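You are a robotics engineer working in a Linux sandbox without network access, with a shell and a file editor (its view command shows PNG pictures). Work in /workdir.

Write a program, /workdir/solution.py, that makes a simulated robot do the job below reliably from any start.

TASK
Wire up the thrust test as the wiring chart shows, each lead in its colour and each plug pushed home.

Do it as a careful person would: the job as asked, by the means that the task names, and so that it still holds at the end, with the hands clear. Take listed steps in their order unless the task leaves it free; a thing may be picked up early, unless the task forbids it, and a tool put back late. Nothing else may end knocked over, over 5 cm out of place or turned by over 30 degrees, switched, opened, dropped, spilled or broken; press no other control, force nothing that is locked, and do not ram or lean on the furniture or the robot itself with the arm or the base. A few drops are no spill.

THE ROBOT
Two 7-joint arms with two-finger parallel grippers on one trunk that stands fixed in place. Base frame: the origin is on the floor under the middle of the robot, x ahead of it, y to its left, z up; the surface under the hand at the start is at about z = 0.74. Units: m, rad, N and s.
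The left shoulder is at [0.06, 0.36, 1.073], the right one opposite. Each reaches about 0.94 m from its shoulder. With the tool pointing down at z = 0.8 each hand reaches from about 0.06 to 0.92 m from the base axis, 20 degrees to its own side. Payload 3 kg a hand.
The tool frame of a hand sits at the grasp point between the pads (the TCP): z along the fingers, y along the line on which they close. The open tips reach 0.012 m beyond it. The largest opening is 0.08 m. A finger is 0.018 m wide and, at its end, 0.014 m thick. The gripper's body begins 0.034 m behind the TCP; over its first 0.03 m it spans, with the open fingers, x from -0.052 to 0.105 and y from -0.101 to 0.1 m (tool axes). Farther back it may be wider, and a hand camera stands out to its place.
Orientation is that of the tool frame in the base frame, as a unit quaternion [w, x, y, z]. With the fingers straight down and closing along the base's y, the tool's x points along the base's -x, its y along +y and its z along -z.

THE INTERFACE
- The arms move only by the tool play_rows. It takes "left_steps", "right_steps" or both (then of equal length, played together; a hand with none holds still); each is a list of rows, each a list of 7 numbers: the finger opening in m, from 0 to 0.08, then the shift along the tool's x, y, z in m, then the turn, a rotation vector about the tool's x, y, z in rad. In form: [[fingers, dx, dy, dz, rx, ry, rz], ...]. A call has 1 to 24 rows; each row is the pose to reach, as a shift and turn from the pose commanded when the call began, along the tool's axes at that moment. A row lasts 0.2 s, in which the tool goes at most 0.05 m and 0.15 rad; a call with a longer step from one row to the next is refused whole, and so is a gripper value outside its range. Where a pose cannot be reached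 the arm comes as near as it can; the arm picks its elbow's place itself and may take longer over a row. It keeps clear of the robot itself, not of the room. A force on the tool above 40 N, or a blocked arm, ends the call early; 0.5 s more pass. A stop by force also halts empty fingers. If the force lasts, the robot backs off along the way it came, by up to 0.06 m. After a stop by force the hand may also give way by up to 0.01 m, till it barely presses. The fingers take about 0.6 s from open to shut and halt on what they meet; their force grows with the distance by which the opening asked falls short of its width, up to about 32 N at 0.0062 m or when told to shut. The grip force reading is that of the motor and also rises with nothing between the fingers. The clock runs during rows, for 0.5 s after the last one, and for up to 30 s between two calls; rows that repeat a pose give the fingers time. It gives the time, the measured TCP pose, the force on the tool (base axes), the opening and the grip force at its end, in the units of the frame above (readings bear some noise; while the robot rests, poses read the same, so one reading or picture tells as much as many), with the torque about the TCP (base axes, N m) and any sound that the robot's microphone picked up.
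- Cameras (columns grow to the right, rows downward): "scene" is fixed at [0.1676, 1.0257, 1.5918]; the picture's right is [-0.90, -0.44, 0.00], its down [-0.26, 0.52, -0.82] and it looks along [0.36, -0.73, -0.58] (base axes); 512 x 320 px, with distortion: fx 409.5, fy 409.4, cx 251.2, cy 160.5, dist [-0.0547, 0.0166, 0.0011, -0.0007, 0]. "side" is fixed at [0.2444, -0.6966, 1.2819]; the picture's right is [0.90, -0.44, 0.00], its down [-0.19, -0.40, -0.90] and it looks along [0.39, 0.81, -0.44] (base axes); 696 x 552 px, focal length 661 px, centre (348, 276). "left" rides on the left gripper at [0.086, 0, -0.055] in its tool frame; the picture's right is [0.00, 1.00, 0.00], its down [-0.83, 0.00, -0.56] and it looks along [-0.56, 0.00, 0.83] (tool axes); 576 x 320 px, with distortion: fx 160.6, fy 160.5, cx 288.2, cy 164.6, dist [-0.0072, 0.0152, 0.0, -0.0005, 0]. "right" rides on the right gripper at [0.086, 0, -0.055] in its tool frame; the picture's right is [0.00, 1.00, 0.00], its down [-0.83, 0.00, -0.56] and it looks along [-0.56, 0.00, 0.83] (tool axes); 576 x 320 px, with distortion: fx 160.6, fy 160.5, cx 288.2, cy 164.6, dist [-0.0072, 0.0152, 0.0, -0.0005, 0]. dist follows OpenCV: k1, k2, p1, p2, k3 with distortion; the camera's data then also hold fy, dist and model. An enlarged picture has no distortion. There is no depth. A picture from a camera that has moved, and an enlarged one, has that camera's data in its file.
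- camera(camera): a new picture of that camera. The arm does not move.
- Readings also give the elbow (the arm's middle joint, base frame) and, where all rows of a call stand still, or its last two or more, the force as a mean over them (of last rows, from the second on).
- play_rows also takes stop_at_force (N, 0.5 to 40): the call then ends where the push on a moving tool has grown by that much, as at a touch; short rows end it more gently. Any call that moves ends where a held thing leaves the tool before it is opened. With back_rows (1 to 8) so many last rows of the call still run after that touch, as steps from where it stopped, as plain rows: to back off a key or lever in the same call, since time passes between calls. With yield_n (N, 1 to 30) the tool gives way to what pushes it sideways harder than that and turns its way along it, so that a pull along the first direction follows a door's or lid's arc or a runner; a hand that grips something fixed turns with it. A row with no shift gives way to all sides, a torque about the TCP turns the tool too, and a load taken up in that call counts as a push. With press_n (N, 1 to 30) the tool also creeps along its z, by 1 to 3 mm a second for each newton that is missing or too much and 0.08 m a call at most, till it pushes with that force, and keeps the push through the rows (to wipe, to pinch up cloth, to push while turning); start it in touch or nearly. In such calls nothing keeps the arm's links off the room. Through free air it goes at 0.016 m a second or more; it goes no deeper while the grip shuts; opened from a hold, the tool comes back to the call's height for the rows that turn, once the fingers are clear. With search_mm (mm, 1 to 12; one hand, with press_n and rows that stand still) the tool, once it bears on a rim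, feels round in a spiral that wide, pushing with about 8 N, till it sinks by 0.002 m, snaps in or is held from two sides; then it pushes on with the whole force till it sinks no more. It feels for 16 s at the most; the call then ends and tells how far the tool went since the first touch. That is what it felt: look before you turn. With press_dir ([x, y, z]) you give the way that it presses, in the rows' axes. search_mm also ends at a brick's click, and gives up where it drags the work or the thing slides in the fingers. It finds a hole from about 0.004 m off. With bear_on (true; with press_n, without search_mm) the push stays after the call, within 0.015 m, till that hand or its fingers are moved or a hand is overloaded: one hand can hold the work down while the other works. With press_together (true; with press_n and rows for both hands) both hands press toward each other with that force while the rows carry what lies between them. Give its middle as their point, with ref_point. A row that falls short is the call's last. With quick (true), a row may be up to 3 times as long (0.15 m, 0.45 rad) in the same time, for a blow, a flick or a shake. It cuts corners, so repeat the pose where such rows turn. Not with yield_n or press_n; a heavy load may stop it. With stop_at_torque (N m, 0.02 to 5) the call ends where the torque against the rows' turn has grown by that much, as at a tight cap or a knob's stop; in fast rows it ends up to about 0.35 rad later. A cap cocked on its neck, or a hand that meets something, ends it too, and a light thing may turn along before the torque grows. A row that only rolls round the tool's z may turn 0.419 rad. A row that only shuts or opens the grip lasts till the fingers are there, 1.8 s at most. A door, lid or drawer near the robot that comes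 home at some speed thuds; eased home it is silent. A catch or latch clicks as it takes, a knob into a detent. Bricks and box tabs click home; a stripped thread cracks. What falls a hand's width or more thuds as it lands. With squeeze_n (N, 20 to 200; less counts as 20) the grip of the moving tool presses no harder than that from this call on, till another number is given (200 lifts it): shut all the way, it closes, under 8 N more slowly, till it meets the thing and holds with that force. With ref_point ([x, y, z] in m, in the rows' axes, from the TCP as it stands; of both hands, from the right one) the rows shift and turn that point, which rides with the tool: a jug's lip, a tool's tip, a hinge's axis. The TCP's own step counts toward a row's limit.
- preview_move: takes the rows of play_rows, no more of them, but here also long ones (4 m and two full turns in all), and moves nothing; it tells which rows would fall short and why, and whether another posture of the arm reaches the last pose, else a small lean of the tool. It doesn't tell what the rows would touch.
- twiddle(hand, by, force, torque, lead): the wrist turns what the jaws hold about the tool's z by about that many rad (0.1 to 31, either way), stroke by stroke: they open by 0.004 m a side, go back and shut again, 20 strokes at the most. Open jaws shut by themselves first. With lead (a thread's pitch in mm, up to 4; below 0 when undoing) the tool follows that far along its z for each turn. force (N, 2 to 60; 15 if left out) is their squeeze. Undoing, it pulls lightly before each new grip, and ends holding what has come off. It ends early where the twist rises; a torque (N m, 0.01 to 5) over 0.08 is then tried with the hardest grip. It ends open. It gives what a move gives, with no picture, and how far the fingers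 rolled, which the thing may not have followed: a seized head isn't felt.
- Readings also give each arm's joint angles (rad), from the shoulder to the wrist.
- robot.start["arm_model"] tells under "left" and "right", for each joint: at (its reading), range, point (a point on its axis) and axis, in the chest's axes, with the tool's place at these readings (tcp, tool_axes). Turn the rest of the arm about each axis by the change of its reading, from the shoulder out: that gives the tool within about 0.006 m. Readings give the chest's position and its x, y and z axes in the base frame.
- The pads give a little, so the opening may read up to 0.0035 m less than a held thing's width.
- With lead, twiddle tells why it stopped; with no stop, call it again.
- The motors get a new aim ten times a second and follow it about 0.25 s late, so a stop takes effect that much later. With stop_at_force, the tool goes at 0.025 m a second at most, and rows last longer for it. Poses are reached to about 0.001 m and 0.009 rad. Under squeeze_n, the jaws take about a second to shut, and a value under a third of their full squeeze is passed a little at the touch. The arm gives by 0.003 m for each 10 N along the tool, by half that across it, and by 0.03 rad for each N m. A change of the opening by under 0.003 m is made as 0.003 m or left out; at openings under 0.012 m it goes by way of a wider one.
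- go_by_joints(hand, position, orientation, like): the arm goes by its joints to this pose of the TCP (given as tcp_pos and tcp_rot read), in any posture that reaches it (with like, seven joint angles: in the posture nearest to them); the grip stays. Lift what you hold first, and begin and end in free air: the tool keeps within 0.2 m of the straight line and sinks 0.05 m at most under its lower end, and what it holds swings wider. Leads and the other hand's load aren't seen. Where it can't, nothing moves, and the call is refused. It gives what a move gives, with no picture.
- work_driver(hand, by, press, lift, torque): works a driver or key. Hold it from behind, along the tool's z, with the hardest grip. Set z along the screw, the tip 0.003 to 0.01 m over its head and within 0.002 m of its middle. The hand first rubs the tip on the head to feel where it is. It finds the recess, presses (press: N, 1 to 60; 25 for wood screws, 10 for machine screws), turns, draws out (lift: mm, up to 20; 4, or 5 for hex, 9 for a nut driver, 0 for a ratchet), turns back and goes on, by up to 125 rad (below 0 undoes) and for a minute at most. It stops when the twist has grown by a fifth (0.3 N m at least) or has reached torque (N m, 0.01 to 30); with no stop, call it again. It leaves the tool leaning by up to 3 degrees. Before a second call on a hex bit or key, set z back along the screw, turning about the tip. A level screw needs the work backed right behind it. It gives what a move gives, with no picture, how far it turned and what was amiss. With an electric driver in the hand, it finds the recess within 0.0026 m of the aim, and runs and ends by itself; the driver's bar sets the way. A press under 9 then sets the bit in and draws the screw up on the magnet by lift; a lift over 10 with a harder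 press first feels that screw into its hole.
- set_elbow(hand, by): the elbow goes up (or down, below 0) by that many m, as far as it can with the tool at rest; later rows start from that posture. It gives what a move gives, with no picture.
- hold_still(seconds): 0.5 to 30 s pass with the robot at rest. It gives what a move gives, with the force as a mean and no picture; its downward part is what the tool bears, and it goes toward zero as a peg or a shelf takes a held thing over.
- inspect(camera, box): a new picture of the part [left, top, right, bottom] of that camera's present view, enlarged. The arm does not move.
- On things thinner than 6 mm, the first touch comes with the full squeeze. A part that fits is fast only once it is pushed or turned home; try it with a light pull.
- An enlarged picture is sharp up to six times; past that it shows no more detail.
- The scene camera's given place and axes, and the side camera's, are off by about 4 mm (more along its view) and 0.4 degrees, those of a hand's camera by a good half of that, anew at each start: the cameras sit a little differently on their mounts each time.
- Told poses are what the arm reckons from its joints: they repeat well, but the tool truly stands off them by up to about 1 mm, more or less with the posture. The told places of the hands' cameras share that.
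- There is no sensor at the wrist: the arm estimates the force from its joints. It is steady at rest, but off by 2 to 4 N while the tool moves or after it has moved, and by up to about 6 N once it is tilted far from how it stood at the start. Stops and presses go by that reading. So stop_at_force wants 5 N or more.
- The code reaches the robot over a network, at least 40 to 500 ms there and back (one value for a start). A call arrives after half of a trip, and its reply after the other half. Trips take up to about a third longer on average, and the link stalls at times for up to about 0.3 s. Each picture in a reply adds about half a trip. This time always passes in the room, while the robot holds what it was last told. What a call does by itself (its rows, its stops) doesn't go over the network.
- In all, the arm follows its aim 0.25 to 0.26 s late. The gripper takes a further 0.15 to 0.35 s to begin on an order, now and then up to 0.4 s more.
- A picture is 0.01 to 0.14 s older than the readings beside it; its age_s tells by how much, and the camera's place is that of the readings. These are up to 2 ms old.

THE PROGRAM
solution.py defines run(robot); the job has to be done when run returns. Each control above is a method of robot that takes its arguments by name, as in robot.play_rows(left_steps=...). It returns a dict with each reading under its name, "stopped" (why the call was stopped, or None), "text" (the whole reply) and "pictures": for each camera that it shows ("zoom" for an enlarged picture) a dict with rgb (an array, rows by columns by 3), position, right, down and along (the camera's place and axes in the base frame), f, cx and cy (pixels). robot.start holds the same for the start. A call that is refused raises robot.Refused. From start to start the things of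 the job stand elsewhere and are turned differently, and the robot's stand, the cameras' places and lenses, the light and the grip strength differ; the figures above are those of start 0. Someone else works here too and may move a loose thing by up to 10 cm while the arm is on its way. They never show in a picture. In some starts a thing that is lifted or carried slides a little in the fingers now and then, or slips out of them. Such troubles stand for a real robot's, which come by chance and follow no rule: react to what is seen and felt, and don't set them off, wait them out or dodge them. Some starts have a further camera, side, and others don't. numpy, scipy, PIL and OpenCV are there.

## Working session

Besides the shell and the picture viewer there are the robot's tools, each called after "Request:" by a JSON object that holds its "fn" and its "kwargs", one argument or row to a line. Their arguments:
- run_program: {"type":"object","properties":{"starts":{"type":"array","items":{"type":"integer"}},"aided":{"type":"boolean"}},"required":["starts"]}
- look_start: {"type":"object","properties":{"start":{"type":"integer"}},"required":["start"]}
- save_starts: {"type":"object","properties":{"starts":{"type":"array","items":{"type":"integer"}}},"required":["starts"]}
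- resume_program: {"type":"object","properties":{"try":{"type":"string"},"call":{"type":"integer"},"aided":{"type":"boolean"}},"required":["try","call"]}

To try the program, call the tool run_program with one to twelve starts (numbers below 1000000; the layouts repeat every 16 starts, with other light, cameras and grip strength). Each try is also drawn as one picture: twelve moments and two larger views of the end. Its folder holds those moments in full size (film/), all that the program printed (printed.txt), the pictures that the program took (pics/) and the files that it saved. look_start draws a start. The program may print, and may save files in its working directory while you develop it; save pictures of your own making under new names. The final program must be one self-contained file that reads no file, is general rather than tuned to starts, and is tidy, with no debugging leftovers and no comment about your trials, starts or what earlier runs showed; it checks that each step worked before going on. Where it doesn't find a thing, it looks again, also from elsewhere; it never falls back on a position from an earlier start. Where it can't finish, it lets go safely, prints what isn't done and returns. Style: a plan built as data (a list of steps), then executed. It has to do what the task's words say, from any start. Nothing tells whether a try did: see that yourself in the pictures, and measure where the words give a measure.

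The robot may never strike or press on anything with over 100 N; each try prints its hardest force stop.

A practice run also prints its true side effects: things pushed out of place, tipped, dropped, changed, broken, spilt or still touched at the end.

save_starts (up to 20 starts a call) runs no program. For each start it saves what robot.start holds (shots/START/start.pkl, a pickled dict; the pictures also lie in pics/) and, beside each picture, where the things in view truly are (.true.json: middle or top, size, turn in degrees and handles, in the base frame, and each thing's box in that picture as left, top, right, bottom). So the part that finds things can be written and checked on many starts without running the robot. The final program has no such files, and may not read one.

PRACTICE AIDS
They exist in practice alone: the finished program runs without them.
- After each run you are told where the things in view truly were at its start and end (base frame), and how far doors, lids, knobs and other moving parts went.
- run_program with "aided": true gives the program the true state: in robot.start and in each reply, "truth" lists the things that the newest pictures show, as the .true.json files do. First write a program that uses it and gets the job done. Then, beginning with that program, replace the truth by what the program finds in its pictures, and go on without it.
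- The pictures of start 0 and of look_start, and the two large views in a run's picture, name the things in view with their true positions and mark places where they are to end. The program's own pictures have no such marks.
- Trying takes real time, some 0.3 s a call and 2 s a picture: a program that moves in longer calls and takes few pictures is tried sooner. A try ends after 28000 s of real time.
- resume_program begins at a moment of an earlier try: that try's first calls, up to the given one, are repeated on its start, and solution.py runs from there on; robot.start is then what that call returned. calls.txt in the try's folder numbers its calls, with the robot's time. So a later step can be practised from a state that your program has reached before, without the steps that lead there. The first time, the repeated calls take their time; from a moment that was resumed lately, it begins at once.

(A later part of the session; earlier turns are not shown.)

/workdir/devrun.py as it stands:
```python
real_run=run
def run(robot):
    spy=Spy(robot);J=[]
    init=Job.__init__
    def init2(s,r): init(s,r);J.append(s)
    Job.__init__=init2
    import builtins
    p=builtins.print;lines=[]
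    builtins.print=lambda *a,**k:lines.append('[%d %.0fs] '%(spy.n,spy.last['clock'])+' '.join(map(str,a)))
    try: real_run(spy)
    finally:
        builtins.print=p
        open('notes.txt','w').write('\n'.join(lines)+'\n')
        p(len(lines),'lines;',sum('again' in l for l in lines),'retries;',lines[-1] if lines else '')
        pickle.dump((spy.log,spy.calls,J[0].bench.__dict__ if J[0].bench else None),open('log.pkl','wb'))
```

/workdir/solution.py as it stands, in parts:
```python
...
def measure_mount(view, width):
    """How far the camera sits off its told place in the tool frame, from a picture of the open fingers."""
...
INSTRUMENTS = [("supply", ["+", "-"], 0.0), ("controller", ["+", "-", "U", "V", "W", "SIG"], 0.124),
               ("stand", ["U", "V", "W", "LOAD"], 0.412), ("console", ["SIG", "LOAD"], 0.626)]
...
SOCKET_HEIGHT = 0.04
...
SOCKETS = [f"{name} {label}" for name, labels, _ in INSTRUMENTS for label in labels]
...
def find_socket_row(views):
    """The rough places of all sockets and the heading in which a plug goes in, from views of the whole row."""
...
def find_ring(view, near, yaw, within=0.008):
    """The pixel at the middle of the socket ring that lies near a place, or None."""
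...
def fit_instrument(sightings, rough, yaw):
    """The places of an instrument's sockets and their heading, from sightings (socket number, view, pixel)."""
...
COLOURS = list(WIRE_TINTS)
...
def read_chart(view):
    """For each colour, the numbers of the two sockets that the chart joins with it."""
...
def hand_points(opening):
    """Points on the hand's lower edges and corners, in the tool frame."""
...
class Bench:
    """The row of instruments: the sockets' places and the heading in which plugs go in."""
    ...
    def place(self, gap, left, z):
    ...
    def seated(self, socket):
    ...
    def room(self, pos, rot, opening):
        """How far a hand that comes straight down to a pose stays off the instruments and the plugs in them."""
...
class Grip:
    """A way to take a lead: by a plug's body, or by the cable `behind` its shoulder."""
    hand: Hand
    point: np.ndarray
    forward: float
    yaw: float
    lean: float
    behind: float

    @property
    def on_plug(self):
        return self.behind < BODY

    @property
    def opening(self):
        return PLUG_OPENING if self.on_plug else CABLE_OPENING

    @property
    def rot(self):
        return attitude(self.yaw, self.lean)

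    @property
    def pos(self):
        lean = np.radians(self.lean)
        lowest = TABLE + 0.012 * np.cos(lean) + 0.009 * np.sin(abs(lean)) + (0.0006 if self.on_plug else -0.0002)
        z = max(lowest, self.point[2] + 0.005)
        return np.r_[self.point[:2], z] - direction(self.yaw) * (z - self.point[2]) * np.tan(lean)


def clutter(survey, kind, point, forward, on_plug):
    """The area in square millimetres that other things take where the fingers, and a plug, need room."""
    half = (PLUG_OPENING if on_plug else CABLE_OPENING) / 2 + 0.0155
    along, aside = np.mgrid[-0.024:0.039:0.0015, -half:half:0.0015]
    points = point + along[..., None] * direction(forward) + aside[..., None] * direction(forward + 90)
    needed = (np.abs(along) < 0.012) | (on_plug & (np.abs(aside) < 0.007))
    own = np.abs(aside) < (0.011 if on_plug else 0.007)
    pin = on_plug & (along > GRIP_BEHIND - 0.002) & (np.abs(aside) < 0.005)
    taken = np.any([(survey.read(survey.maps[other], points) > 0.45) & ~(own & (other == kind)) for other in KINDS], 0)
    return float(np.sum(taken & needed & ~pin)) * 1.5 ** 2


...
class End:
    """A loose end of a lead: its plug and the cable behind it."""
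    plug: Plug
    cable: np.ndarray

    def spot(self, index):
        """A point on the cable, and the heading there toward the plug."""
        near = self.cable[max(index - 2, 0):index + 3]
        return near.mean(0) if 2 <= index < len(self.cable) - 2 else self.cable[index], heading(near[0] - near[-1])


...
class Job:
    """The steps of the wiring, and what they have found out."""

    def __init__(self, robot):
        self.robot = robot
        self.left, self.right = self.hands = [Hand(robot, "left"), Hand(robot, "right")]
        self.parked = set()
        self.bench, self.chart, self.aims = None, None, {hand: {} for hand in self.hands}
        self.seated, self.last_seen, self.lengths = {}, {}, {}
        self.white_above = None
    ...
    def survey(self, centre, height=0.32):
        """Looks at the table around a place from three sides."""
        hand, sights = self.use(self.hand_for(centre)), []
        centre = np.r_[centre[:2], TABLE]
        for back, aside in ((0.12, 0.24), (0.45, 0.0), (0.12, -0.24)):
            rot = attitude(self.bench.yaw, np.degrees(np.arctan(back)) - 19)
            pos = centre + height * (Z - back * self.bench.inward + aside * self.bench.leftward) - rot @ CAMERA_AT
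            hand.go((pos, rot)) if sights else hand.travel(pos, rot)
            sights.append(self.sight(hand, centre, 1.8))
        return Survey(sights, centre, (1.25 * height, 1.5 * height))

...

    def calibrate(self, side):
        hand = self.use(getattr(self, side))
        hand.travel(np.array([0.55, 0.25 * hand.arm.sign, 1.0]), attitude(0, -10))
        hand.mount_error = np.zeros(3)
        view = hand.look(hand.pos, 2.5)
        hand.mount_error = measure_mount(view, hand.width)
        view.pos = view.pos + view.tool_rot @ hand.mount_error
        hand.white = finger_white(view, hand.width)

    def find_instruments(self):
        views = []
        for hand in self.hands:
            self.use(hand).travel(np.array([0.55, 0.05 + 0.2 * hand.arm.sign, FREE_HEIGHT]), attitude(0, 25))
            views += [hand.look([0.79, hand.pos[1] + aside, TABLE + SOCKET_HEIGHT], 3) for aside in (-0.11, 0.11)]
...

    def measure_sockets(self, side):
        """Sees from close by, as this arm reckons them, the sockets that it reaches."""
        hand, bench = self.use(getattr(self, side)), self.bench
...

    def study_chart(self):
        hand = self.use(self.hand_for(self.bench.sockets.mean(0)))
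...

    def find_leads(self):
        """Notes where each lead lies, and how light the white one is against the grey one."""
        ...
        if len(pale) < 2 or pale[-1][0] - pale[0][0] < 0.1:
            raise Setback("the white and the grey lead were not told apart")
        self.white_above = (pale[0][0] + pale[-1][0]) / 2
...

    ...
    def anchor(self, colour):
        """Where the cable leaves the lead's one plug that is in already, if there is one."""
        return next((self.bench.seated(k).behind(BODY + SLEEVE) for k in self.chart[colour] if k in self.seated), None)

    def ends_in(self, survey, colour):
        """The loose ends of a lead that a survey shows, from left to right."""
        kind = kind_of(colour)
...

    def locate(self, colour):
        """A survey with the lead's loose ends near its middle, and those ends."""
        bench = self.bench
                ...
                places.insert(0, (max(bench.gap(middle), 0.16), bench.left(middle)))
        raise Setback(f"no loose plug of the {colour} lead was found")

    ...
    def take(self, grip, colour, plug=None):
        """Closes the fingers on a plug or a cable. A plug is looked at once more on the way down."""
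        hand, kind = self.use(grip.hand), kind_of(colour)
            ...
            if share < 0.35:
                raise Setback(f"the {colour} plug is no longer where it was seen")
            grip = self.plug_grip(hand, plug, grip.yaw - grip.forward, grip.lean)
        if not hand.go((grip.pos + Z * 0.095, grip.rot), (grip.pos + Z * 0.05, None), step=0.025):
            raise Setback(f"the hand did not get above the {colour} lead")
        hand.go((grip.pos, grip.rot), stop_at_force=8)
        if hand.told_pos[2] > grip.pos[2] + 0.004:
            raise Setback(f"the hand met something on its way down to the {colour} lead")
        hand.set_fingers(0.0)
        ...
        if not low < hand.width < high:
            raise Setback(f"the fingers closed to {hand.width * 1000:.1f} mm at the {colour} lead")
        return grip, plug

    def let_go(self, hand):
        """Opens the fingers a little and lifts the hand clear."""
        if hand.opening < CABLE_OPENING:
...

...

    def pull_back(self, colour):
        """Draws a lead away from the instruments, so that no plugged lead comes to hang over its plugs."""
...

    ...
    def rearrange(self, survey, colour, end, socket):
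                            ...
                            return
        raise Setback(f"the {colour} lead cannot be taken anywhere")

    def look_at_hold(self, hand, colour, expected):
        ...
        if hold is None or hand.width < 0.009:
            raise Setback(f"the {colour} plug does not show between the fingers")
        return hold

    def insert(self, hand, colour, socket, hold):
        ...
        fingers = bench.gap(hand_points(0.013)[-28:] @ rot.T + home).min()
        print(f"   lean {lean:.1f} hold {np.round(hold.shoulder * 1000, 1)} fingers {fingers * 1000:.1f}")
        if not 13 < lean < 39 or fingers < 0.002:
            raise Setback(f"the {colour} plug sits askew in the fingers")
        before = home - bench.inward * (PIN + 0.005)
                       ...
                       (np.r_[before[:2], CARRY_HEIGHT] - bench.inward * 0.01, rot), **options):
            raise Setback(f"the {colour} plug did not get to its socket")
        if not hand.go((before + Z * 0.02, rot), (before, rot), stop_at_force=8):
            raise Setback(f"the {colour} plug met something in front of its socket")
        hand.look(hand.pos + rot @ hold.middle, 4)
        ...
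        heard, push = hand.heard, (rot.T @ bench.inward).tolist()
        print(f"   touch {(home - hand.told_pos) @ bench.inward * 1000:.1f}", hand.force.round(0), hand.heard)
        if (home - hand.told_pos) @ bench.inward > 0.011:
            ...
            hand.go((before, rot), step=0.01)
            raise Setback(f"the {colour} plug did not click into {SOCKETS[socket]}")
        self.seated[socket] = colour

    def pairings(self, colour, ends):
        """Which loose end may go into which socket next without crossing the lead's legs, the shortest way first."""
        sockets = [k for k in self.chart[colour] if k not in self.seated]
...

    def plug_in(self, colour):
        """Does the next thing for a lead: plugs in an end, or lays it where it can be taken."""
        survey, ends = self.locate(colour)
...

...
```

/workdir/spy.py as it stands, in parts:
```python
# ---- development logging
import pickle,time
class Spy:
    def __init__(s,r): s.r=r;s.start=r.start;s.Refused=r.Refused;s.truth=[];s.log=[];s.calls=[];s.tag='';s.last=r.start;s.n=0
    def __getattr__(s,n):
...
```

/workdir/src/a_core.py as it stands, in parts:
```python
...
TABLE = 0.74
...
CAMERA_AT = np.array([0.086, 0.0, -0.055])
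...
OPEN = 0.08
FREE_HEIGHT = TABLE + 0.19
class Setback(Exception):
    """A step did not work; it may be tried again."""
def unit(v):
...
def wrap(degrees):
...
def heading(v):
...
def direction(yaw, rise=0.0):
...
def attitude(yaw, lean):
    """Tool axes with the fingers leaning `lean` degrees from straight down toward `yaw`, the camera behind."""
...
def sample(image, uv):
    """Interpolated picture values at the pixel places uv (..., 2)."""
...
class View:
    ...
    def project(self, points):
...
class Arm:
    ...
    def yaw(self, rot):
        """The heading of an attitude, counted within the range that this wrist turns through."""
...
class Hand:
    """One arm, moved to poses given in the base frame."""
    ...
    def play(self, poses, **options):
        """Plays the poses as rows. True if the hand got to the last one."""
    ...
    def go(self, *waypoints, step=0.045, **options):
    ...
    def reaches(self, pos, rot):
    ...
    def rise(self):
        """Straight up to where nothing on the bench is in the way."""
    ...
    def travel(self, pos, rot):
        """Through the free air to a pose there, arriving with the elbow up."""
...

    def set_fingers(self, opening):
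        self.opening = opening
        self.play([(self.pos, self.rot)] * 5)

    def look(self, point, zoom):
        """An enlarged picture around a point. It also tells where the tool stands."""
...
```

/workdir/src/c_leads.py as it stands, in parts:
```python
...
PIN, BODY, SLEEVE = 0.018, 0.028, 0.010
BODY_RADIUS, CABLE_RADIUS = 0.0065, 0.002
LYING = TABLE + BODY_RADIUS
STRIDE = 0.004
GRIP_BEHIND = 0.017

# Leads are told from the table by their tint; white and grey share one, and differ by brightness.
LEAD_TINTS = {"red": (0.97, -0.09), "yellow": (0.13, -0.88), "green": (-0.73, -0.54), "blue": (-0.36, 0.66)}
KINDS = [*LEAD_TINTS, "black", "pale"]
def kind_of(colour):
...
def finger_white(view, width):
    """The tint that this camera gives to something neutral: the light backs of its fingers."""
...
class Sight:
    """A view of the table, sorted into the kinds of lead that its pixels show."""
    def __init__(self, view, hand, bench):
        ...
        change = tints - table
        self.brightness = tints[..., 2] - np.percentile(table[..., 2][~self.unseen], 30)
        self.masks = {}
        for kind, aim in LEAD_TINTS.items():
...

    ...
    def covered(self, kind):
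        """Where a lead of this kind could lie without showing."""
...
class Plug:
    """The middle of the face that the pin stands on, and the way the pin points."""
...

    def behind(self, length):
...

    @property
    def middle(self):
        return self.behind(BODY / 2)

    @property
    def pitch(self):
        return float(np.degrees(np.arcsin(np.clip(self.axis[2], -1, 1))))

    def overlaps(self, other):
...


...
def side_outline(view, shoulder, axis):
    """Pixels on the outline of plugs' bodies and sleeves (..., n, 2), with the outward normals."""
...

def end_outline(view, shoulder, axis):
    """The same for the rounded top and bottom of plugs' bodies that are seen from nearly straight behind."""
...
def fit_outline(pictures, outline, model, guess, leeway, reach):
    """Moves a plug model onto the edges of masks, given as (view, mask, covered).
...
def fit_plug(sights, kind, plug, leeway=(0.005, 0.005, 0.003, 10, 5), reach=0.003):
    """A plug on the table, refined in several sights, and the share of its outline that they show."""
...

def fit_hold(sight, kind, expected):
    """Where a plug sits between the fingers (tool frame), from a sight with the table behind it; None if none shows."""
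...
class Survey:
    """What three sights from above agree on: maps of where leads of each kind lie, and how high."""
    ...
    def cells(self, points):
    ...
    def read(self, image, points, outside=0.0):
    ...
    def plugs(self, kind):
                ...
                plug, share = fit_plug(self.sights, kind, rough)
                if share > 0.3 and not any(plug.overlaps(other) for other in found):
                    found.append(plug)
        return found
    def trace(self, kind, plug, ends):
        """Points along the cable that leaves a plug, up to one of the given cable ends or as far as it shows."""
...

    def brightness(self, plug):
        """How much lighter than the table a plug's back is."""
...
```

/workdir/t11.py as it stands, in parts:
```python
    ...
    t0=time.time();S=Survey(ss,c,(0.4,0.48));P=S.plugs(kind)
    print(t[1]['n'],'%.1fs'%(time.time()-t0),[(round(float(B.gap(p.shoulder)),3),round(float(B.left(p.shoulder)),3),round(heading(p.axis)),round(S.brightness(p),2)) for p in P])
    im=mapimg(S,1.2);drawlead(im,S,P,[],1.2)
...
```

View /workdir/runs/010_start3/film.png

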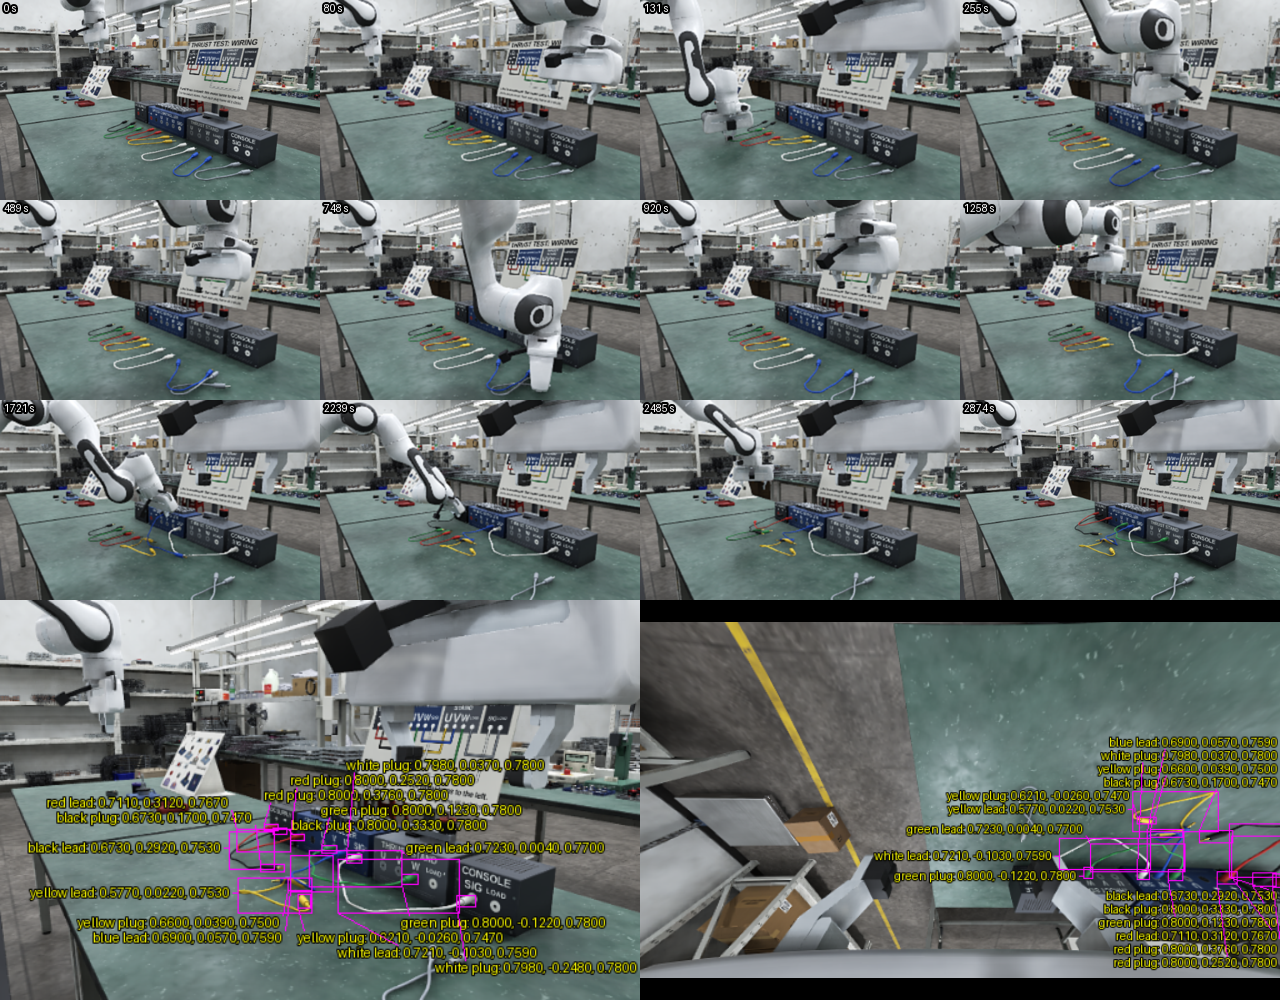

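```bash
cd /workdir && cp -r src src_v1 && cat > build.sh <<'EOF'
cd /workdir
if [ $# -gt 0 ]; then cat src/[a-y]_*.py "$@" > solution.py; else cat src/[a-y]_*.py | grep -v '# dev$' > solution.py; fi
python3 -m py_compile solution.py
EOF
python3 - <<'EOF'
import re
p='/workdir/src/c_leads.py';s=open(p).read()
s=s.replace('''        self.brightness = tints[..., 2] - np.percentile(table[..., 2][~self.unseen], 30)
''','''        self.whiteness = tints @ [2, -2, 1] - np.percentile(table[..., 2][~self.unseen], 30)
''')
s=s.replace("white and grey share one, and differ by brightness.","white and grey share one, but grey is darker and bluer.")
s=s.replace('''                if share > 0.3 and not any(plug.overlaps(other) for other in found):
''','''                solid = np.sort([np.mean(sample(sight.masks[kind], sight.view.project(plug.back))) for sight in self.sights])
                if share > 0.3 and solid[1] > 0.5 and not any(plug.overlaps(other) for other in found):
''')
s=s[:s.index("    def brightness(self, plug):")]+'''    def whiteness(self, plug):
        """How much lighter than the table, and how little blue, a plug's back is."""
        return float(np.median([sample(np.float32(sight.whiteness), sight.view.project(plug.back)) for sight in self.sights]))


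'''
s=s.replace('''    @property
    def pitch(self):''','''    @property
    def back(self):
        """Points along the top of the body."""
        return self.behind(np.linspace(0.004, BODY - 0.004, 6)[:, None]) + Z * BODY_RADIUS * 0.6

    @property
    def pitch(self):''')
s=s.replace('''def fit_hold(sight''','''def fit_seat(sights, kind, seated):
    """How far a plug stands out of its place in a socket; None if none shows there."""
    def model(p):
        return seated.behind(p[0]) + np.cross(Z, seated.axis) * p[1], seated.axis

    pictures = [(sight.view, sight.masks[kind], sight.covered(kind)) for sight in sights]
    fits = [fit_outline(pictures, rear_outline, model, [out, 0.0], np.array([0.003, 0.001]), 0.0025)
            for out in np.arange(0, PIN, 0.004)]
    (out, _), share = max(fits, key=lambda fit: fit[1])
    print(f"   seat {kind} out {out * 1000:.1f} share {share:.2f}", [round(f[1], 2) for f in fits])  # dev
    return out if share > 0.35 else None


def fit_hold(sight''')
s=s.replace('''def end_outline(''','''def rear_outline(view, shoulder, axis):
    """The part of that outline that shows against the table when the plug is in a socket."""
    keep = np.r_[4:10, 14:20, 30:40]
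    return [part[..., keep, :] for part in side_outline(view, shoulder, axis)]


def end_outline(''')
open(p,'w').write(s)
p='/workdir/src/a_core.py';s=open(p).read()
s=s.replace('''    def set_fingers(self, opening):
        self.opening = opening
        self.play([(self.pos, self.rot)] * 5)
''','''    def set_fingers(self, opening, **options):
        self.opening = opening
        self.play([(self.pos, self.rot)] * 6, **options)
''')
open(p,'w').write(s)
EOF
cat > src/e_job.py <<'EOF'
# ---------------------------------------------------------------- taking hold

LEAN = 22
PLUG_OPENING, CABLE_OPENING = 0.023, 0.015
STAGING_GAP, LANE = 0.16, 0.11
CARRY_HEIGHT = TABLE + 0.105
SHORTEST_CABLE = 0.27


@dataclass
class Grip:
    """A way to take a lead: by a plug's body, or by the cable `behind` its shoulder."""
    hand: Hand
    point: np.ndarray
    forward: float
    yaw: float
    lean: float
    behind: float

    @classmethod
    def of_plug(cls, hand, plug, turn=0, lean=LEAN):
        forward = heading(plug.axis)
        return cls(hand, plug.behind(GRIP_BEHIND), forward, forward + turn, lean, GRIP_BEHIND)

    @property
    def on_plug(self):
        return self.behind < BODY

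    @property
    def opening(self):
        return PLUG_OPENING if self.on_plug else CABLE_OPENING

    @property
    def rot(self):
        return attitude(self.yaw, self.lean)

    @property
    def pos(self):
        lean = np.radians(self.lean)
        lowest = TABLE + 0.012 * np.cos(lean) + 0.009 * np.sin(abs(lean)) + (0.0006 if self.on_plug else 0.0)
        z = max(lowest, self.point[2] + 0.005)
        return np.r_[self.point[:2], z] - direction(self.yaw) * (z - self.point[2]) * np.tan(lean)

    def moved(self, point, turn):
        """The same hold, brought to another point on the table and turned."""
        return Grip(self.hand, np.r_[point[:2], TABLE], self.forward + turn, self.yaw + turn, self.lean, self.behind)

    def clutter(self, survey, kind):
        """The area in square millimetres that other things take where the fingers, and a plug, need room."""
        half = self.opening / 2 + 0.0155
        along, aside = np.mgrid[-0.024:0.039:0.0015, -half:half:0.0015]
        points = self.point + along[..., None] * direction(self.forward) + aside[..., None] * direction(self.forward + 90)
        needed = (np.abs(along) < 0.012) | (self.on_plug & (np.abs(aside) < 0.007))
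        own = np.abs(aside) < (0.011 if self.on_plug else 0.007)
        pin = self.on_plug & (along > GRIP_BEHIND - 0.002) & (np.abs(aside) < 0.005)
        taken = np.any([(survey.read(survey.maps[other], points) > 0.45) & ~(own & (other == kind)) for other in KINDS], 0)
        return float(np.sum(taken & needed & ~pin)) * 1.5 ** 2


@dataclass
class End:
    """A loose end of a lead: its plug and the cable behind it."""
    plug: Plug
    cable: np.ndarray

    def grips(self, hand, index):
        """The two upright holds on a point of the cable."""
        near = self.cable[index - 2:index + 3]
        forward = heading(near[0] - near[-1])
        grips = [Grip(hand, near.mean(0), forward, forward + turn, 0, BODY + SLEEVE + index * STRIDE) for turn in (0, 180)]
        return sorted(grips, key=lambda grip: abs(wrap(grip.yaw + 30 * hand.arm.sign)))

    def clearance(self, survey, kind):
        """A map of the distance to the nearest thing on the table other than this end."""
        own = np.zeros(survey.shape, np.uint8)
        line = np.r_[[self.plug.behind(-PIN)], self.cable[:25]]
        cv2.polylines(own, [np.int32(survey.cells(line))], False, 1, int(0.018 / survey.RES))
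        taken = np.any([(survey.maps[other] > 0.45) & ~((own > 0) & (other == kind)) for other in KINDS], 0)
        return ndimage.distance_transform_edt(~taken) * survey.RES


def spread(places, least):
    """Places on a line, moved apart as little as will leave them `least` from each other."""
    order = np.argsort(places)
    places = np.array(places, float)
    for _ in range(50):
        for low, high in zip(order, order[1:]):
            places[[low, high]] += max(0.0, least - places[high] + places[low]) * np.array([-0.5, 0.5])
    return places


# ---------------------------------------------------------------- the job

class Job:
    """The steps of the wiring, and what they have found out."""

    def __init__(self, robot):
        self.left, self.right = self.hands = [Hand(robot, "left"), Hand(robot, "right")]
        self.parked = set()
        self.attempt = 0
        self.bench, self.chart, self.aims = None, None, {hand: {} for hand in self.hands}
        self.last_seen, self.lanes, self.lengths, self.white_above = {}, {}, {}, {}
        self.seated = set()
        self.held = None

    # ---- moving and looking

    @property
    def elsewhere(self):
        """How far to the side a step looks from when it is tried again."""
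        return (0.0, 0.03, -0.03, 0.06, -0.06)[self.attempt % 5]

    def park(self, hand):
        if hand not in self.parked:
            hand.travel(np.array([0.42, 0.5 * hand.arm.sign, 1.05]), attitude(0, 0))
            self.parked.add(hand)

    def use(self, hand):
        self.park(self.right if hand is self.left else self.left)
        self.parked.discard(hand)
        return hand

    def hands_for(self, point):
        """First the hand that is at work, unless the place lies well on the other one's side."""
        return sorted(self.hands, key=lambda hand: -point[1] * hand.arm.sign - (0 if hand in self.parked else 0.2))

    def sight(self, hand, point, zoom):
        return Sight(hand.look(point, zoom), hand, self.bench)

    def survey(self, hand, centre, height=0.32):
        """Looks at the table around a place from three sides."""
        self.use(hand)
        sights = []
        for back, aside in ((0.12, 0.24), (0.45, 0.0), (0.12, -0.24)):
            rot = attitude(self.bench.yaw, np.degrees(np.arctan(back)) - 19)
            pos = centre + height * (Z - back * self.bench.inward + aside * self.bench.leftward) - rot @ CAMERA_AT
            hand.go((pos, rot)) if sights else hand.travel(pos, rot)
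            sights.append(self.sight(hand, centre, 1.8))
        return Survey(sights, centre, (1.25 * height, 1.5 * height))

    # ---- getting to know the bench

    def calibrate(self, side):
        hand = self.use(getattr(self, side))
        hand.travel(np.array([0.55, 0.25 * hand.arm.sign + 3 * self.elsewhere, 1.0]), attitude(0, -10 + 5 * self.attempt))
        hand.mount_error = np.zeros(3)
        view = hand.look(hand.pos, 2.5)
        hand.mount_error = measure_mount(view, hand.width)
        view.pos = view.pos + view.tool_rot @ hand.mount_error
        hand.white = finger_white(view, hand.width)

    def find_instruments(self):
        views = []
        for hand in self.hands:
            pos = np.array([0.55 + self.elsewhere, 0.05 + 0.2 * hand.arm.sign + self.elsewhere, FREE_HEIGHT])
            self.use(hand).travel(pos, attitude(0, 25))
            views += [hand.look([0.79, pos[1] + aside, TABLE + SOCKET_HEIGHT], 3) for aside in (-0.11, 0.11)]
        self.bench = Bench(*find_socket_row(views))

    def measure_sockets(self, side):
        """Sees from close by, as this arm reckons them, the sockets that it reaches."""
        hand, bench = self.use(getattr(self, side)), self.bench
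        rot = attitude(bench.yaw, 25)
        near = [k for k, socket in enumerate(bench.sockets) if socket[1] * hand.arm.sign > -0.07]
        first, last = bench.left(bench.sockets[[near[0], near[-1]]])
        sightings = []
        for count, left in enumerate(np.linspace(first - 0.02, last + 0.02, 6 + self.attempt)):
            pos = bench.place(0.075, left + self.elsewhere / 2, CARRY_HEIGHT)
            if not count:
                hand.travel(np.r_[pos[:2], FREE_HEIGHT], rot)
            hand.go((pos, rot))
            view = hand.look(bench.place(0, left, TABLE + SOCKET_HEIGHT), 2)
            rings = [(k, find_ring(view, socket, bench.yaw)) for k, socket in enumerate(bench.sockets)
                     if abs(bench.left(socket) - left) < 0.11]
            sightings += [(k, view, pixel) for k, pixel in rings if pixel is not None]
        first = 0
        for _, labels, _ in INSTRUMENTS:
            own = range(first, first + len(labels))
            if any(k in near for k in own):
                places, _ = fit_instrument([(k - first, view, pixel) for k, view, pixel in sightings if k in own],
                                           bench.sockets[own], bench.yaw)
                self.aims[hand].update({k: place for k, place in zip(own, places) if k in near})
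                bench.sockets[own] = places
            first += len(labels)

    def study_chart(self):
        hand = self.use(self.hands_for(self.bench.sockets.mean(0))[self.attempt % 2])
        hand.travel(self.bench.place(0.17, self.elsewhere, 1.2 + self.elsewhere), attitude(self.bench.yaw, 45))
        self.chart = read_chart(hand.look(self.bench.place(-0.18, 0, 1.04), 2.3))

    def find_leads(self):
        """Notes where each lead lies, gives it a lane, and learns how white and grey differ to a camera."""
        bench = self.bench
        seen, pale = {colour: [] for colour in COLOURS}, {hand: [] for hand in self.hands}
        for left in np.array([0.3, 0.08, -0.14, -0.34]) + self.elsewhere:
            centre = bench.place(0.17, left, TABLE)
            hand = self.left if left > 0 else self.right
            survey = self.survey(hand, centre)
            for kind in KINDS:
                for plug in survey.plugs(kind):
                    if abs(bench.left(plug.middle) - left) < 0.2:
                        pale[hand].append((survey.whiteness(plug), plug.middle)) if kind == "pale" else seen[kind].append(plug.middle)
        for hand, plugs in pale.items():
            values = np.sort([value for value, _ in plugs])
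            print("   pale", hand.side, values.round(2))  # dev
            if len(values) > 1 and values[-1] - values[0] > 0.2:
                lighter = values > (values[0] + values[-1]) / 2
                self.white_above[hand] = (np.median(values[lighter]) + np.median(values[~lighter])) / 2
                for value, middle in plugs:
                    seen["white" if value > self.white_above[hand] else "grey"].append(middle)
        if not self.white_above:
            raise Setback("the white and the grey lead were not told apart")
        self.last_seen = {colour: (np.min(middles, 0) + np.max(middles, 0)) / 2 for colour, middles in seen.items() if middles}
        self.lanes = dict(zip(self.last_seen, spread([bench.left(place) for place in self.last_seen.values()], LANE)))

    # ---- finding a lead

    def open_sockets(self, colour):
        return [k for k in self.chart[colour] if k not in self.seated]

    def anchor(self, colour):
        """Where the cable leaves the lead's one plug that is in already, if there is one."""
        return next((self.bench.seated(k).behind(BODY + SLEEVE) for k in self.chart[colour] if k in self.seated), None)

    def has_twin(self, colour):
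        """Whether a lead of the same tint still has a loose end."""
        return any(other != colour and kind_of(other) == kind_of(colour) and self.open_sockets(other) for other in COLOURS)

    def ends_in(self, survey, colour, hand):
        """The loose ends of a lead that a survey shows, from left to right."""
        kind = kind_of(colour)
        fixed = [self.bench.seated(k) for k in self.seated]
        plugs = [plug for plug in survey.plugs(kind)
                 if not any(np.linalg.norm(plug.middle - other.middle) < 0.015 for other in fixed)]
        stops = [plug.behind(BODY + SLEEVE) for plug in plugs + fixed]
        ends = [End(plug, survey.trace(kind, plug, stops[:k] + stops[k + 1:])) for k, plug in enumerate(plugs)]
        if self.has_twin(colour):
            ends = [end for end in ends if (survey.whiteness(end.plug) > self.white_above[hand]) == (colour == "white")]
        return sorted(ends[:len(self.open_sockets(colour))], key=lambda end: -self.bench.left(end.plug.middle))

    def locate(self, colour):
        """A survey with the lead's loose ends near its middle, and those ends."""
        bench = self.bench
        seen = self.last_seen.get(colour, bench.sockets[list(self.chart[colour])].mean(0))
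        places = [(bench.gap(seen), bench.left(seen) + self.elsewhere / 2)]
        places += [(gap, bench.left(seen) + aside) for gap in (0.16, 0.32) for aside in (0.15, -0.15, 0.0)]
        places += [(0.2, left) for left in (0.36, 0.12, -0.12, -0.36)]
        for count in range(len(places)):
            gap, left = places.pop(0)
            centre = bench.place(max(gap + 0.04, 0.16), np.clip(left, -0.45, 0.45), TABLE)
            hand = next(hand for hand in self.hands_for(centre) if hand in self.white_above or not self.has_twin(colour))
            survey = self.survey(hand, centre)
            ends = self.ends_in(survey, colour, hand)
            if ends:
                middle = self.last_seen[colour] = np.mean([end.plug.middle for end in ends], 0)
                off = max(abs(bench.left(middle) - left), 1.5 * (bench.gap(middle) - bench.gap(centre)))
                if (len(ends) == len(self.open_sockets(colour)) or count) and (off < 0.12 or count > 2):
                    if len(ends) == 2 and np.linalg.norm(ends[0].cable[-1] - ends[1].cable[0]) < 0.012:
                        self.lengths[colour] = STRIDE * len(ends[0].cable)
                    return survey, ends
                places.insert(0, (bench.gap(middle), bench.left(middle)))
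        raise Setback(f"no loose plug of the {colour} lead was found")

    # ---- taking and laying down

    def fits(self, grip):
        return self.bench.room(grip.pos, grip.rot, grip.opening) > 0.006 and grip.hand.reaches(grip.pos, grip.rot)

    def can_take(self, grip, survey, colour, allowed=8):
        return grip.clutter(survey, kind_of(colour)) <= allowed and self.fits(grip)

    def can_move(self, grip, target):
        """Whether the hand gets from one hold to the other without winding its wrist the long way round."""
        swing = grip.hand.arm.yaw(target.rot) - grip.hand.arm.yaw(grip.rot)
        return abs(swing - (target.yaw - grip.yaw)) < 1 and self.fits(target)

    def take(self, grip, colour, plug=None):
        """Closes the fingers on a plug or a cable. A plug is looked at once more on the way down."""
        hand, kind = self.use(grip.hand), kind_of(colour)
        upright = attitude(grip.yaw, 0)
        hand.travel(np.r_[grip.pos[:2], FREE_HEIGHT], upright)
        hand.opening = grip.opening
        if grip.on_plug:
            if abs(plug.middle[2] - LYING) < 0.004 and abs(plug.pitch) < 10:
                level = direction(heading(plug.axis))
                plug = Plug(np.r_[plug.middle[:2], LYING] + level * BODY / 2, level)
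            hand.go((grip.pos + Z * 0.13, upright))
            sights = [self.sight(hand, plug.middle, 3)]
            hand.go((grip.pos + Z * 0.095, grip.rot))
            sights.append(self.sight(hand, plug.middle, 3))
            plug, share = fit_plug(sights, kind, plug, (0.005, 0.005, 0.0005, 8, 1.5), 0.005)
            if share < 0.35:
                raise Setback(f"the {colour} plug is no longer where it was seen")
            grip = Grip.of_plug(hand, plug, grip.yaw - grip.forward, grip.lean)
        if not hand.go((grip.pos + Z * 0.095, grip.rot), (grip.pos + Z * 0.045, None), step=0.025):
            raise Setback(f"the hand did not get above the {colour} lead")
        hand.go((grip.pos + Z * 0.014, grip.rot), *[(grip.pos + Z * up, None) for up in (0.009, 0.005, 0.002, 0.0)], stop_at_force=8)
        if hand.told_pos[2] > grip.pos[2] + 0.0035:
            raise Setback(f"the hand met something on its way down to the {colour} lead")
        hand.set_fingers(0.0, squeeze_n=200 if grip.on_plug else 20)
        low, high = (0.0095, 0.0138) if grip.on_plug else (0.0006, 0.0048)
        if not low < hand.width < high:
            raise Setback(f"the fingers closed to {hand.width * 1000:.1f} mm at the {colour} lead")
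        self.held = grip
        return grip, plug

    def carry(self, hand, colour, *waypoints):
        """Moves a held lead; one that is plugged in at its other end slowly, ready to stop at a tug."""
        return hand.go(*waypoints, **({"step": 0.02} if self.anchor(colour) is None else {"stop_at_force": 8}))

    def let_go(self, hand):
        """Opens the fingers a little and lifts the hand clear."""
        self.held = None
        if hand.opening < CABLE_OPENING:
            hand.set_fingers(PLUG_OPENING if hand.width > 0.005 else CABLE_OPENING)
            hand.go((hand.pos + Z * 0.03 - hand.rot[:, 2] * [1, 1, 0] * 0.015, None), step=0.012)
        hand.rise()
        hand.opening = OPEN

    def lay_down(self, hand):
        hand.go((np.r_[hand.pos[:2], TABLE + 0.017], None), stop_at_force=6)
        self.let_go(hand)

    # ---- making room

    def pull_back(self, colour):
        """Draws a lead into its lane away from the instruments, where no plugged lead will hang over its plugs."""
        survey, ends = self.locate(colour)
        bench = self.bench
        way = STAGING_GAP - min(bench.gap(end.plug.shoulder) for end in ends)
        if way < 0.03:
            return
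        end = max(ends, key=lambda end: len(end.cable))
        indices = sorted(range(2, len(end.cable) - 2), key=lambda index: -bench.gap(end.cable[index]))
        for index in indices[2 * self.attempt:]:
            for grip in end.grips(self.hands_for(end.cable[index])[0], index):
                if self.can_take(grip, survey, colour):
                    bend = end.cable[indices[0]]
                    aside = np.clip(self.lanes.get(colour, bench.left(bend)) - bench.left(bend), -0.07, 0.07)
                    print(f"{colour} pull back {way:.3f} aside {aside:.3f} at {index} of {len(end.cable)}, best {indices[0]}")  # dev
                    self.take(grip, colour)
                    lifted, shift = grip.pos + Z * 0.015, bench.leftward * aside - bench.inward * way
                    self.carry(grip.hand, colour, (lifted - bench.inward * 0.01, None),
                               (lifted + shift + bench.inward * way / 2, None), (lifted + shift, None))
                    self.lay_down(grip.hand)
                    self.last_seen[colour] = self.last_seen[colour] + shift
                    return

    def awkwardness(self, plug, socket, survey, clearance):
        """How badly a plug would lie there for being taken to its socket."""
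        gap = self.bench.gap(plug.middle)
        free = survey.read(clearance, np.array([plug.behind(length) for length in (0.0, GRIP_BEHIND, BODY)]), 0.03).min()
        cost = 25 * max(0.0, 0.042 - free) + 10 * max(0.0, 0.1 - gap) + 4 * max(0.0, gap - 0.24)
        cost += 0.5 * abs(self.bench.left(plug.middle) - self.bench.left(self.bench.sockets[socket]))
        return cost + 10 * max(0.0, abs(self.bench.left(plug.middle)) - 0.42) + 0.002 * abs(wrap(heading(plug.axis) - self.bench.yaw))

    def strain(self, colour, grip):
        """How far a hold lies beyond what the cable from the lead's seated plug allows."""
        anchor = self.anchor(colour)
        slack = self.lengths.get(colour, SHORTEST_CABLE) - max(0.0, grip.behind - BODY - SLEEVE) - 0.03
        point = grip.point - direction(grip.forward) * max(0.0, BODY + SLEEVE - grip.behind)
        return 0.0 if anchor is None else max(0.0, np.linalg.norm(point - anchor) - slack)

    def moves_by_plug(self, end, socket, grips):
        """Ways to lift a plug and lay it down pointing at the instruments: (cost, hold, target, the plug then)."""
        bench = self.bench
        for grip in grips:
            turn = wrap(bench.yaw - grip.forward)
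            for gap in np.arange(0.1, 0.25, 0.015):
                for left in bench.left(bench.sockets[socket]) + np.arange(-0.21, 0.211, 0.015):
                    plug = Plug(bench.place(gap, left, LYING), bench.inward)
                    yield 0.0, grip, grip.moved(plug.behind(GRIP_BEHIND), turn), plug

    def moves_by_cable(self, end, grips):
        """The same for towing it by its cable, so that it trails behind the hand."""
        for grip in grips:
            tail = (end.plug.middle - grip.point) * [1, 1, 0]
            length = np.linalg.norm(tail)
            for angle in range(-100, 101, 20):
                for way in (0.04, 0.06, 0.085, 0.11, 0.14):
                    turn = angle - 2 * np.degrees(np.arctan(np.tan(np.radians(angle) / 2) * np.exp(-way / length)))
                    target = grip.moved(grip.point + direction(heading(-tail) + angle) * way, turn)
                    axis = direction(heading(end.plug.axis) + turn)
                    middle = target.point + direction(heading(tail) + turn) * length + Z * BODY_RADIUS
                    yield 0.2 + way + 2 * grip.behind + 0.001 * abs(angle), grip, target, Plug(middle + axis * BODY / 2, axis)

    def rearrange(self, survey, colour, end, socket):
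        """Moves a plug that cannot be taken as it lies to a better place, by its body or by its cable."""
        hands, clearance = self.hands_for(end.plug.middle), end.clearance(survey, kind_of(colour))
        by_plug = [Grip.of_plug(hand, end.plug, turn, 0) for hand in hands for turn in (0, 180)]
        by_cable = [grip for index in range(3 + self.attempt % 2, min(len(end.cable) - 2, 50), 2) for grip in end.grips(hands[0], index)]
        for allowed in (8, 40, 100):
            moves = [*self.moves_by_plug(end, socket, [grip for grip in by_plug if self.can_take(grip, survey, colour, allowed)]),
                     *self.moves_by_cable(end, [grip for grip in by_cable if self.can_take(grip, survey, colour, allowed)][:16])]
            costs = [cost + self.awkwardness(plug, socket, survey, clearance) + 30 * self.strain(colour, target)
                     + 0.05 * hands.index(grip.hand) for cost, grip, target, plug in moves]
            for index in np.argsort(costs)[:300]:
                _, grip, target, plug = moves[index]
                if self.can_move(grip, target):
                    print(f"   rearrange behind {grip.behind:.3f} allowed {allowed} cost {costs[index]:.2f} by {(target.point - grip.point).round(3)} turn {target.yaw - grip.yaw:.0f} -> gap {self.bench.gap(plug.shoulder):.3f} left {self.bench.left(plug.shoulder):.3f} yaw {heading(plug.axis):.0f}")  # dev
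                    grip, _ = self.take(grip, colour, end.plug)
                    lift = Z * (0.05 if grip.on_plug else 0.016)
                    self.last_seen[colour] = plug.middle
                    self.carry(grip.hand, colour, (grip.pos + lift, None), (target.pos + lift, target.rot))
                    return self.lay_down(grip.hand)
        raise Setback(f"the {colour} lead cannot be taken anywhere")

    # ---- plugging in

    def look_at_hold(self, hand, colour, socket, expected):
        """Brings the held plug before its socket and sees, against the table, where it sits between the fingers."""
        pos = self.bench.place(0.125, self.bench.left(self.bench.sockets[socket]), TABLE + 0.075)
        way = [(np.r_[hand.pos[:2], CARRY_HEIGHT], None), (np.r_[pos[:2], CARRY_HEIGHT], attitude(self.bench.yaw, 10))]
        if not self.carry(hand, colour, *way, (pos, attitude(self.bench.yaw, -5))):
            raise Setback(f"the {colour} plug did not get to its socket")
        self.last_seen[colour] = pos
        self.tag(("hold", colour, expected.shoulder, expected.axis))  # dev
        hold = fit_hold(self.sight(hand, hand.pos + hand.rot @ expected.middle, 3.5), kind_of(colour), expected)
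        self.tag("")  # dev
        if hold is None or hand.width < 0.009:
            raise Setback(f"the {colour} plug does not show between the fingers")
        return hold

    def push(self, hand, home, rot):
        """Pushes slowly, and no farther than the arm's give asks for, to where a plug is home. True if it clicks."""
        for beyond, force in ((0.003, 20), (0.008, 30)):
            hand.go((home + self.bench.inward * beyond, rot), step=0.001, stop_at_force=force)
            print(f"   push {(home - hand.told_pos) @ self.bench.inward * 1000:.1f}", hand.force.round(0), hand.heard, bool(hand.stopped))  # dev
            if "snap" in hand.heard:
                return True
        return False

    def insert(self, hand, colour, socket, hold):
        """Pushes the held plug into its socket. True if it clicks; if not, the plug is drawn out again."""
        bench = self.bench
        lean = np.degrees(np.arctan2(hold.axis[2], -hold.axis[0]))
        rot = attitude(bench.yaw, np.clip(lean, 18, 34))
        home = self.aims[hand][socket] + bench.inward * PIN / 2 - rot @ hold.behind(-PIN / 2)
        fingers = bench.gap(hand_points(0.013)[-28:] @ rot.T + home).min()
        print(f"   lean {lean:.1f} hold {np.round(hold.shoulder * 1000, 1)} fingers {fingers * 1000:.1f}")  # dev
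        if not 13 < lean < 39 or fingers < 0.002:
            raise Setback(f"the {colour} plug sits askew in the fingers")
        before = home - bench.inward * (PIN + 0.005)
        if not hand.go((before + Z * 0.022 - bench.inward * 0.01, rot), (before, rot), stop_at_force=8):
            raise Setback(f"the {colour} plug met something in front of its socket")
        hand.look(hand.pos + rot @ hold.middle, 4)  # dev
        hand.go((before, rot), (home, rot), step=0.002, stop_at_force=7)
        print(f"   touch {(home - hand.told_pos) @ bench.inward * 1000:.1f}", hand.force.round(0), hand.heard)  # dev
        if (home - hand.told_pos) @ bench.inward > 0.011:
            hand.play([(hand.pos, hand.rot)] * 4, press_n=12, press_dir=(rot.T @ bench.inward).tolist(), search_mm=5)
            hand.pos, hand.rot = hand.told_pos, hand.told_rot
            print(f"   search {((home - hand.told_pos) * 1000).round(1)}", hand.force.round(0), hand.heard, hand.stopped)  # dev
        short = (home - hand.told_pos) @ bench.inward
        if "snap" in hand.heard or short < 0.0135 and self.push(hand, hand.pos + bench.inward * ((home - hand.pos) @ bench.inward), rot):
            return True
        hand.look(hand.pos + rot @ hold.middle, 4)  # dev
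        hand.go((before - bench.inward * 0.01, rot), step=0.008)
        return False

    def carry_in(self, grip, colour, plug, socket):
        grip, plug = self.take(grip, colour, plug)
        hand = grip.hand
        along = unit(hand.rot.T @ direction(grip.yaw, plug.pitch) * [1, 0, 1])
        hold = Plug(hand.rot.T @ (grip.point - hand.pos) * [1, 0, 1] + along * GRIP_BEHIND, along)
        for _ in range(2):
            hold = self.look_at_hold(hand, colour, socket, hold)
            if self.insert(hand, colour, socket, hold):
                self.seated.add(socket)
                return self.let_go(hand)
        raise Setback(f"the {colour} plug did not click into {SOCKETS[socket]}")

    def pairings(self, colour, ends):
        """Which loose end may go into which socket next without crossing the lead's legs, the shortest way first."""
        sockets = self.open_sockets(colour)
        if len(ends) < len(sockets):
            return [(ends[0], min(sockets, key=lambda k: np.linalg.norm(self.bench.sockets[k] - ends[0].plug.shoulder)))]
        outward = [sign * (self.bench.sockets[k] - end.plug.shoulder) @ self.bench.leftward
                   for sign, end, k in zip((1, -1), ends, sockets)]
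        return [(ends[k], sockets[k]) for k in np.argsort(outward) if outward[k] >= min(-0.02, max(outward))]

    def advance(self, colour):
        """Does the next thing for a lead: plugs in an end, or lays it where it can be taken."""
        survey, ends = self.locate(colour)
        pairings = self.pairings(colour, ends)
        for end, socket in pairings:
            print(f"{colour} -> {socket}: gap {self.bench.gap(end.plug.shoulder):.3f} left {self.bench.left(end.plug.shoulder):.3f} yaw {heading(end.plug.axis):.0f} z {end.plug.middle[2]:.3f} clutter", Grip.of_plug(self.left, end.plug).clutter(survey, kind_of(colour)))  # dev
            hands = sorted(self.hands, key=lambda hand: -hand.arm.sign * self.bench.sockets[socket, 1])
            grips = [Grip.of_plug(hand, end.plug, turn) for hand in hands if socket in self.aims[hand] for turn in (0, -12, 12)]
            grip = next((grip for grip in grips if self.can_take(grip, survey, colour)), None)
            if grip and self.bench.gap(end.plug.behind(-PIN)) > BODY + SLEEVE + 0.006:
                self.carry_in(grip, colour, end.plug, socket)
                for other in ends:
                    if other is not end:
                        self.last_seen[colour] = 0.7 * other.plug.middle + 0.3 * self.bench.seated(socket).behind(0.1)
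                return
        self.rearrange(survey, colour, *pairings[self.attempt % len(pairings)])

    def wire(self, colour):
        for _ in range(6):
            if self.open_sockets(colour):
                self.advance(colour)
        if self.open_sockets(colour):
            raise Setback(f"the {colour} lead is not plugged in yet")

    # ---- checking and finishing

    def stands_out(self, colour, socket):
        """How far the plug in a socket stands out of its place, seen from above; None if there is no plug."""
        bench, plug = self.bench, self.bench.seated(socket)
        hand = self.use(next(hand for hand in self.hands_for(plug.shoulder) if socket in self.aims[hand]))
        sights = []
        for aside in (0.04, -0.04):
            pos = bench.place(0.0, bench.left(plug.shoulder) + aside, FREE_HEIGHT)
            hand.go((pos, attitude(bench.yaw, 0))) if np.linalg.norm(pos - hand.pos) < 0.15 else hand.travel(pos, attitude(bench.yaw, 0))
            sights.append(self.sight(hand, plug.behind(BODY), 3))
        return fit_seat(sights, kind_of(colour), Plug(self.aims[hand][socket], bench.inward))

    def check(self):
        for socket in sorted(self.seated):
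            colour = next(colour for colour in COLOURS if socket in self.chart[colour])
            self.stands_out(colour, socket)

    def recover(self):
        """After a setback: lays what a hand holds back where it was taken, and lifts the hands clear."""
        if self.held:
            hand, pos = self.held.hand, self.held.pos
            if hand.width > 0.0006:
                hand.go((np.r_[hand.pos[:2], max(hand.pos[2], TABLE + 0.07)], None), (np.r_[pos[:2], TABLE + 0.07], self.held.rot), stop_at_force=8)
                self.lay_down(hand)
        for hand in self.hands:
            self.let_go(hand)

    def clear(self):
        for hand in self.hands:
            self.park(hand)

    def tag(self, tag):  # dev
        self.left.robot.tag = tag  # dev


ORDER = ["grey", "white", "yellow", "blue", "black", "red", "green"]
PREPARE = [("calibrate", "right"), ("calibrate", "left"), ("find_instruments",), ("measure_sockets", "right"),
           ("measure_sockets", "left"), ("study_chart",), ("find_leads",)]
PLAN = [*PREPARE, *[("pull_back", colour) for colour in ("grey", "blue", "white", "yellow", "red", "green", "black")],
        *[("wire", colour) for colour in ORDER], ("check",), ("clear",)]
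TRIES = 3


def run(robot):
    job = Job(robot)
    for step in PLAN:
        for job.attempt in range(TRIES):
            try:
                getattr(job, step[0])(*step[1:])
                break
            except Setback as setback:
                print(f"Setback, trying again: {setback}.")
                job.recover()
    print("seated", sorted(job.seated))
EOF
bash build.sh spy.py devrun.py && sed -i 's/round(S.brightness(p),2)/round(S.whiteness(p),2)/' t11.py && python3 t11.py runs/010_start3 pale 48 54 60 67 198 210 243 291
```

```text
48 0.8s []
54 1.3s [(0.049, -0.098, -3, 0.87), (0.055, -0.149, -4, 0.87)]
60 1.3s [(0.047, -0.375, -20, 0.62), (0.029, -0.326, -19, 0.48), (0.055, -0.151, -6, 0.78), (0.047, -0.099, -6, 0.78)]
67 1.1s [(0.045, -0.376, -20, 0.62), (0.052, -0.153, -6, 0.91), (0.025, -0.328, -19, 0.51), (0.046, -0.101, -5, 0.93)]
198 0.9s [(0.163, -0.363, -7, 0.57), (0.143, -0.297, -7, 0.57)]
210 1.2s [(0.157, -0.152, 0, 0.94), (0.149, -0.088, -1, 0.94), (0.143, -0.297, -7, 0.58), (0.164, -0.364, -9, 0.6)]
243 1.3s [(0.157, -0.152, 0, 0.94), (0.129, -0.325, 12, 0.61), (0.171, -0.387, -49, 0.58)]
291 1.1s [(0.129, -0.326, 12, 0.62), (0.17, -0.386, -39, 0.56)]
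```

```bash
cd /workdir && python3 - <<'EOF'
s=open('spy.py').read()
s=s.replace("            s.n+=1\n","            if s.last['clock']>LIMIT: raise TimeoutError('dev limit')\n            s.n+=1\n")
s=s.replace("import pickle,time\n","import pickle,time\nLIMIT=1300\n")
open('spy.py','w').write(s)
s=open('devrun.py').read()
s=s.replace("    try: real_run(spy)\n","    try: real_run(spy)\n    except TimeoutError: print('dev limit reached')\n")
open('devrun.py','w').write(s)
EOF
bash build.sh spy.py devrun.py
```

```text
(no output)
```

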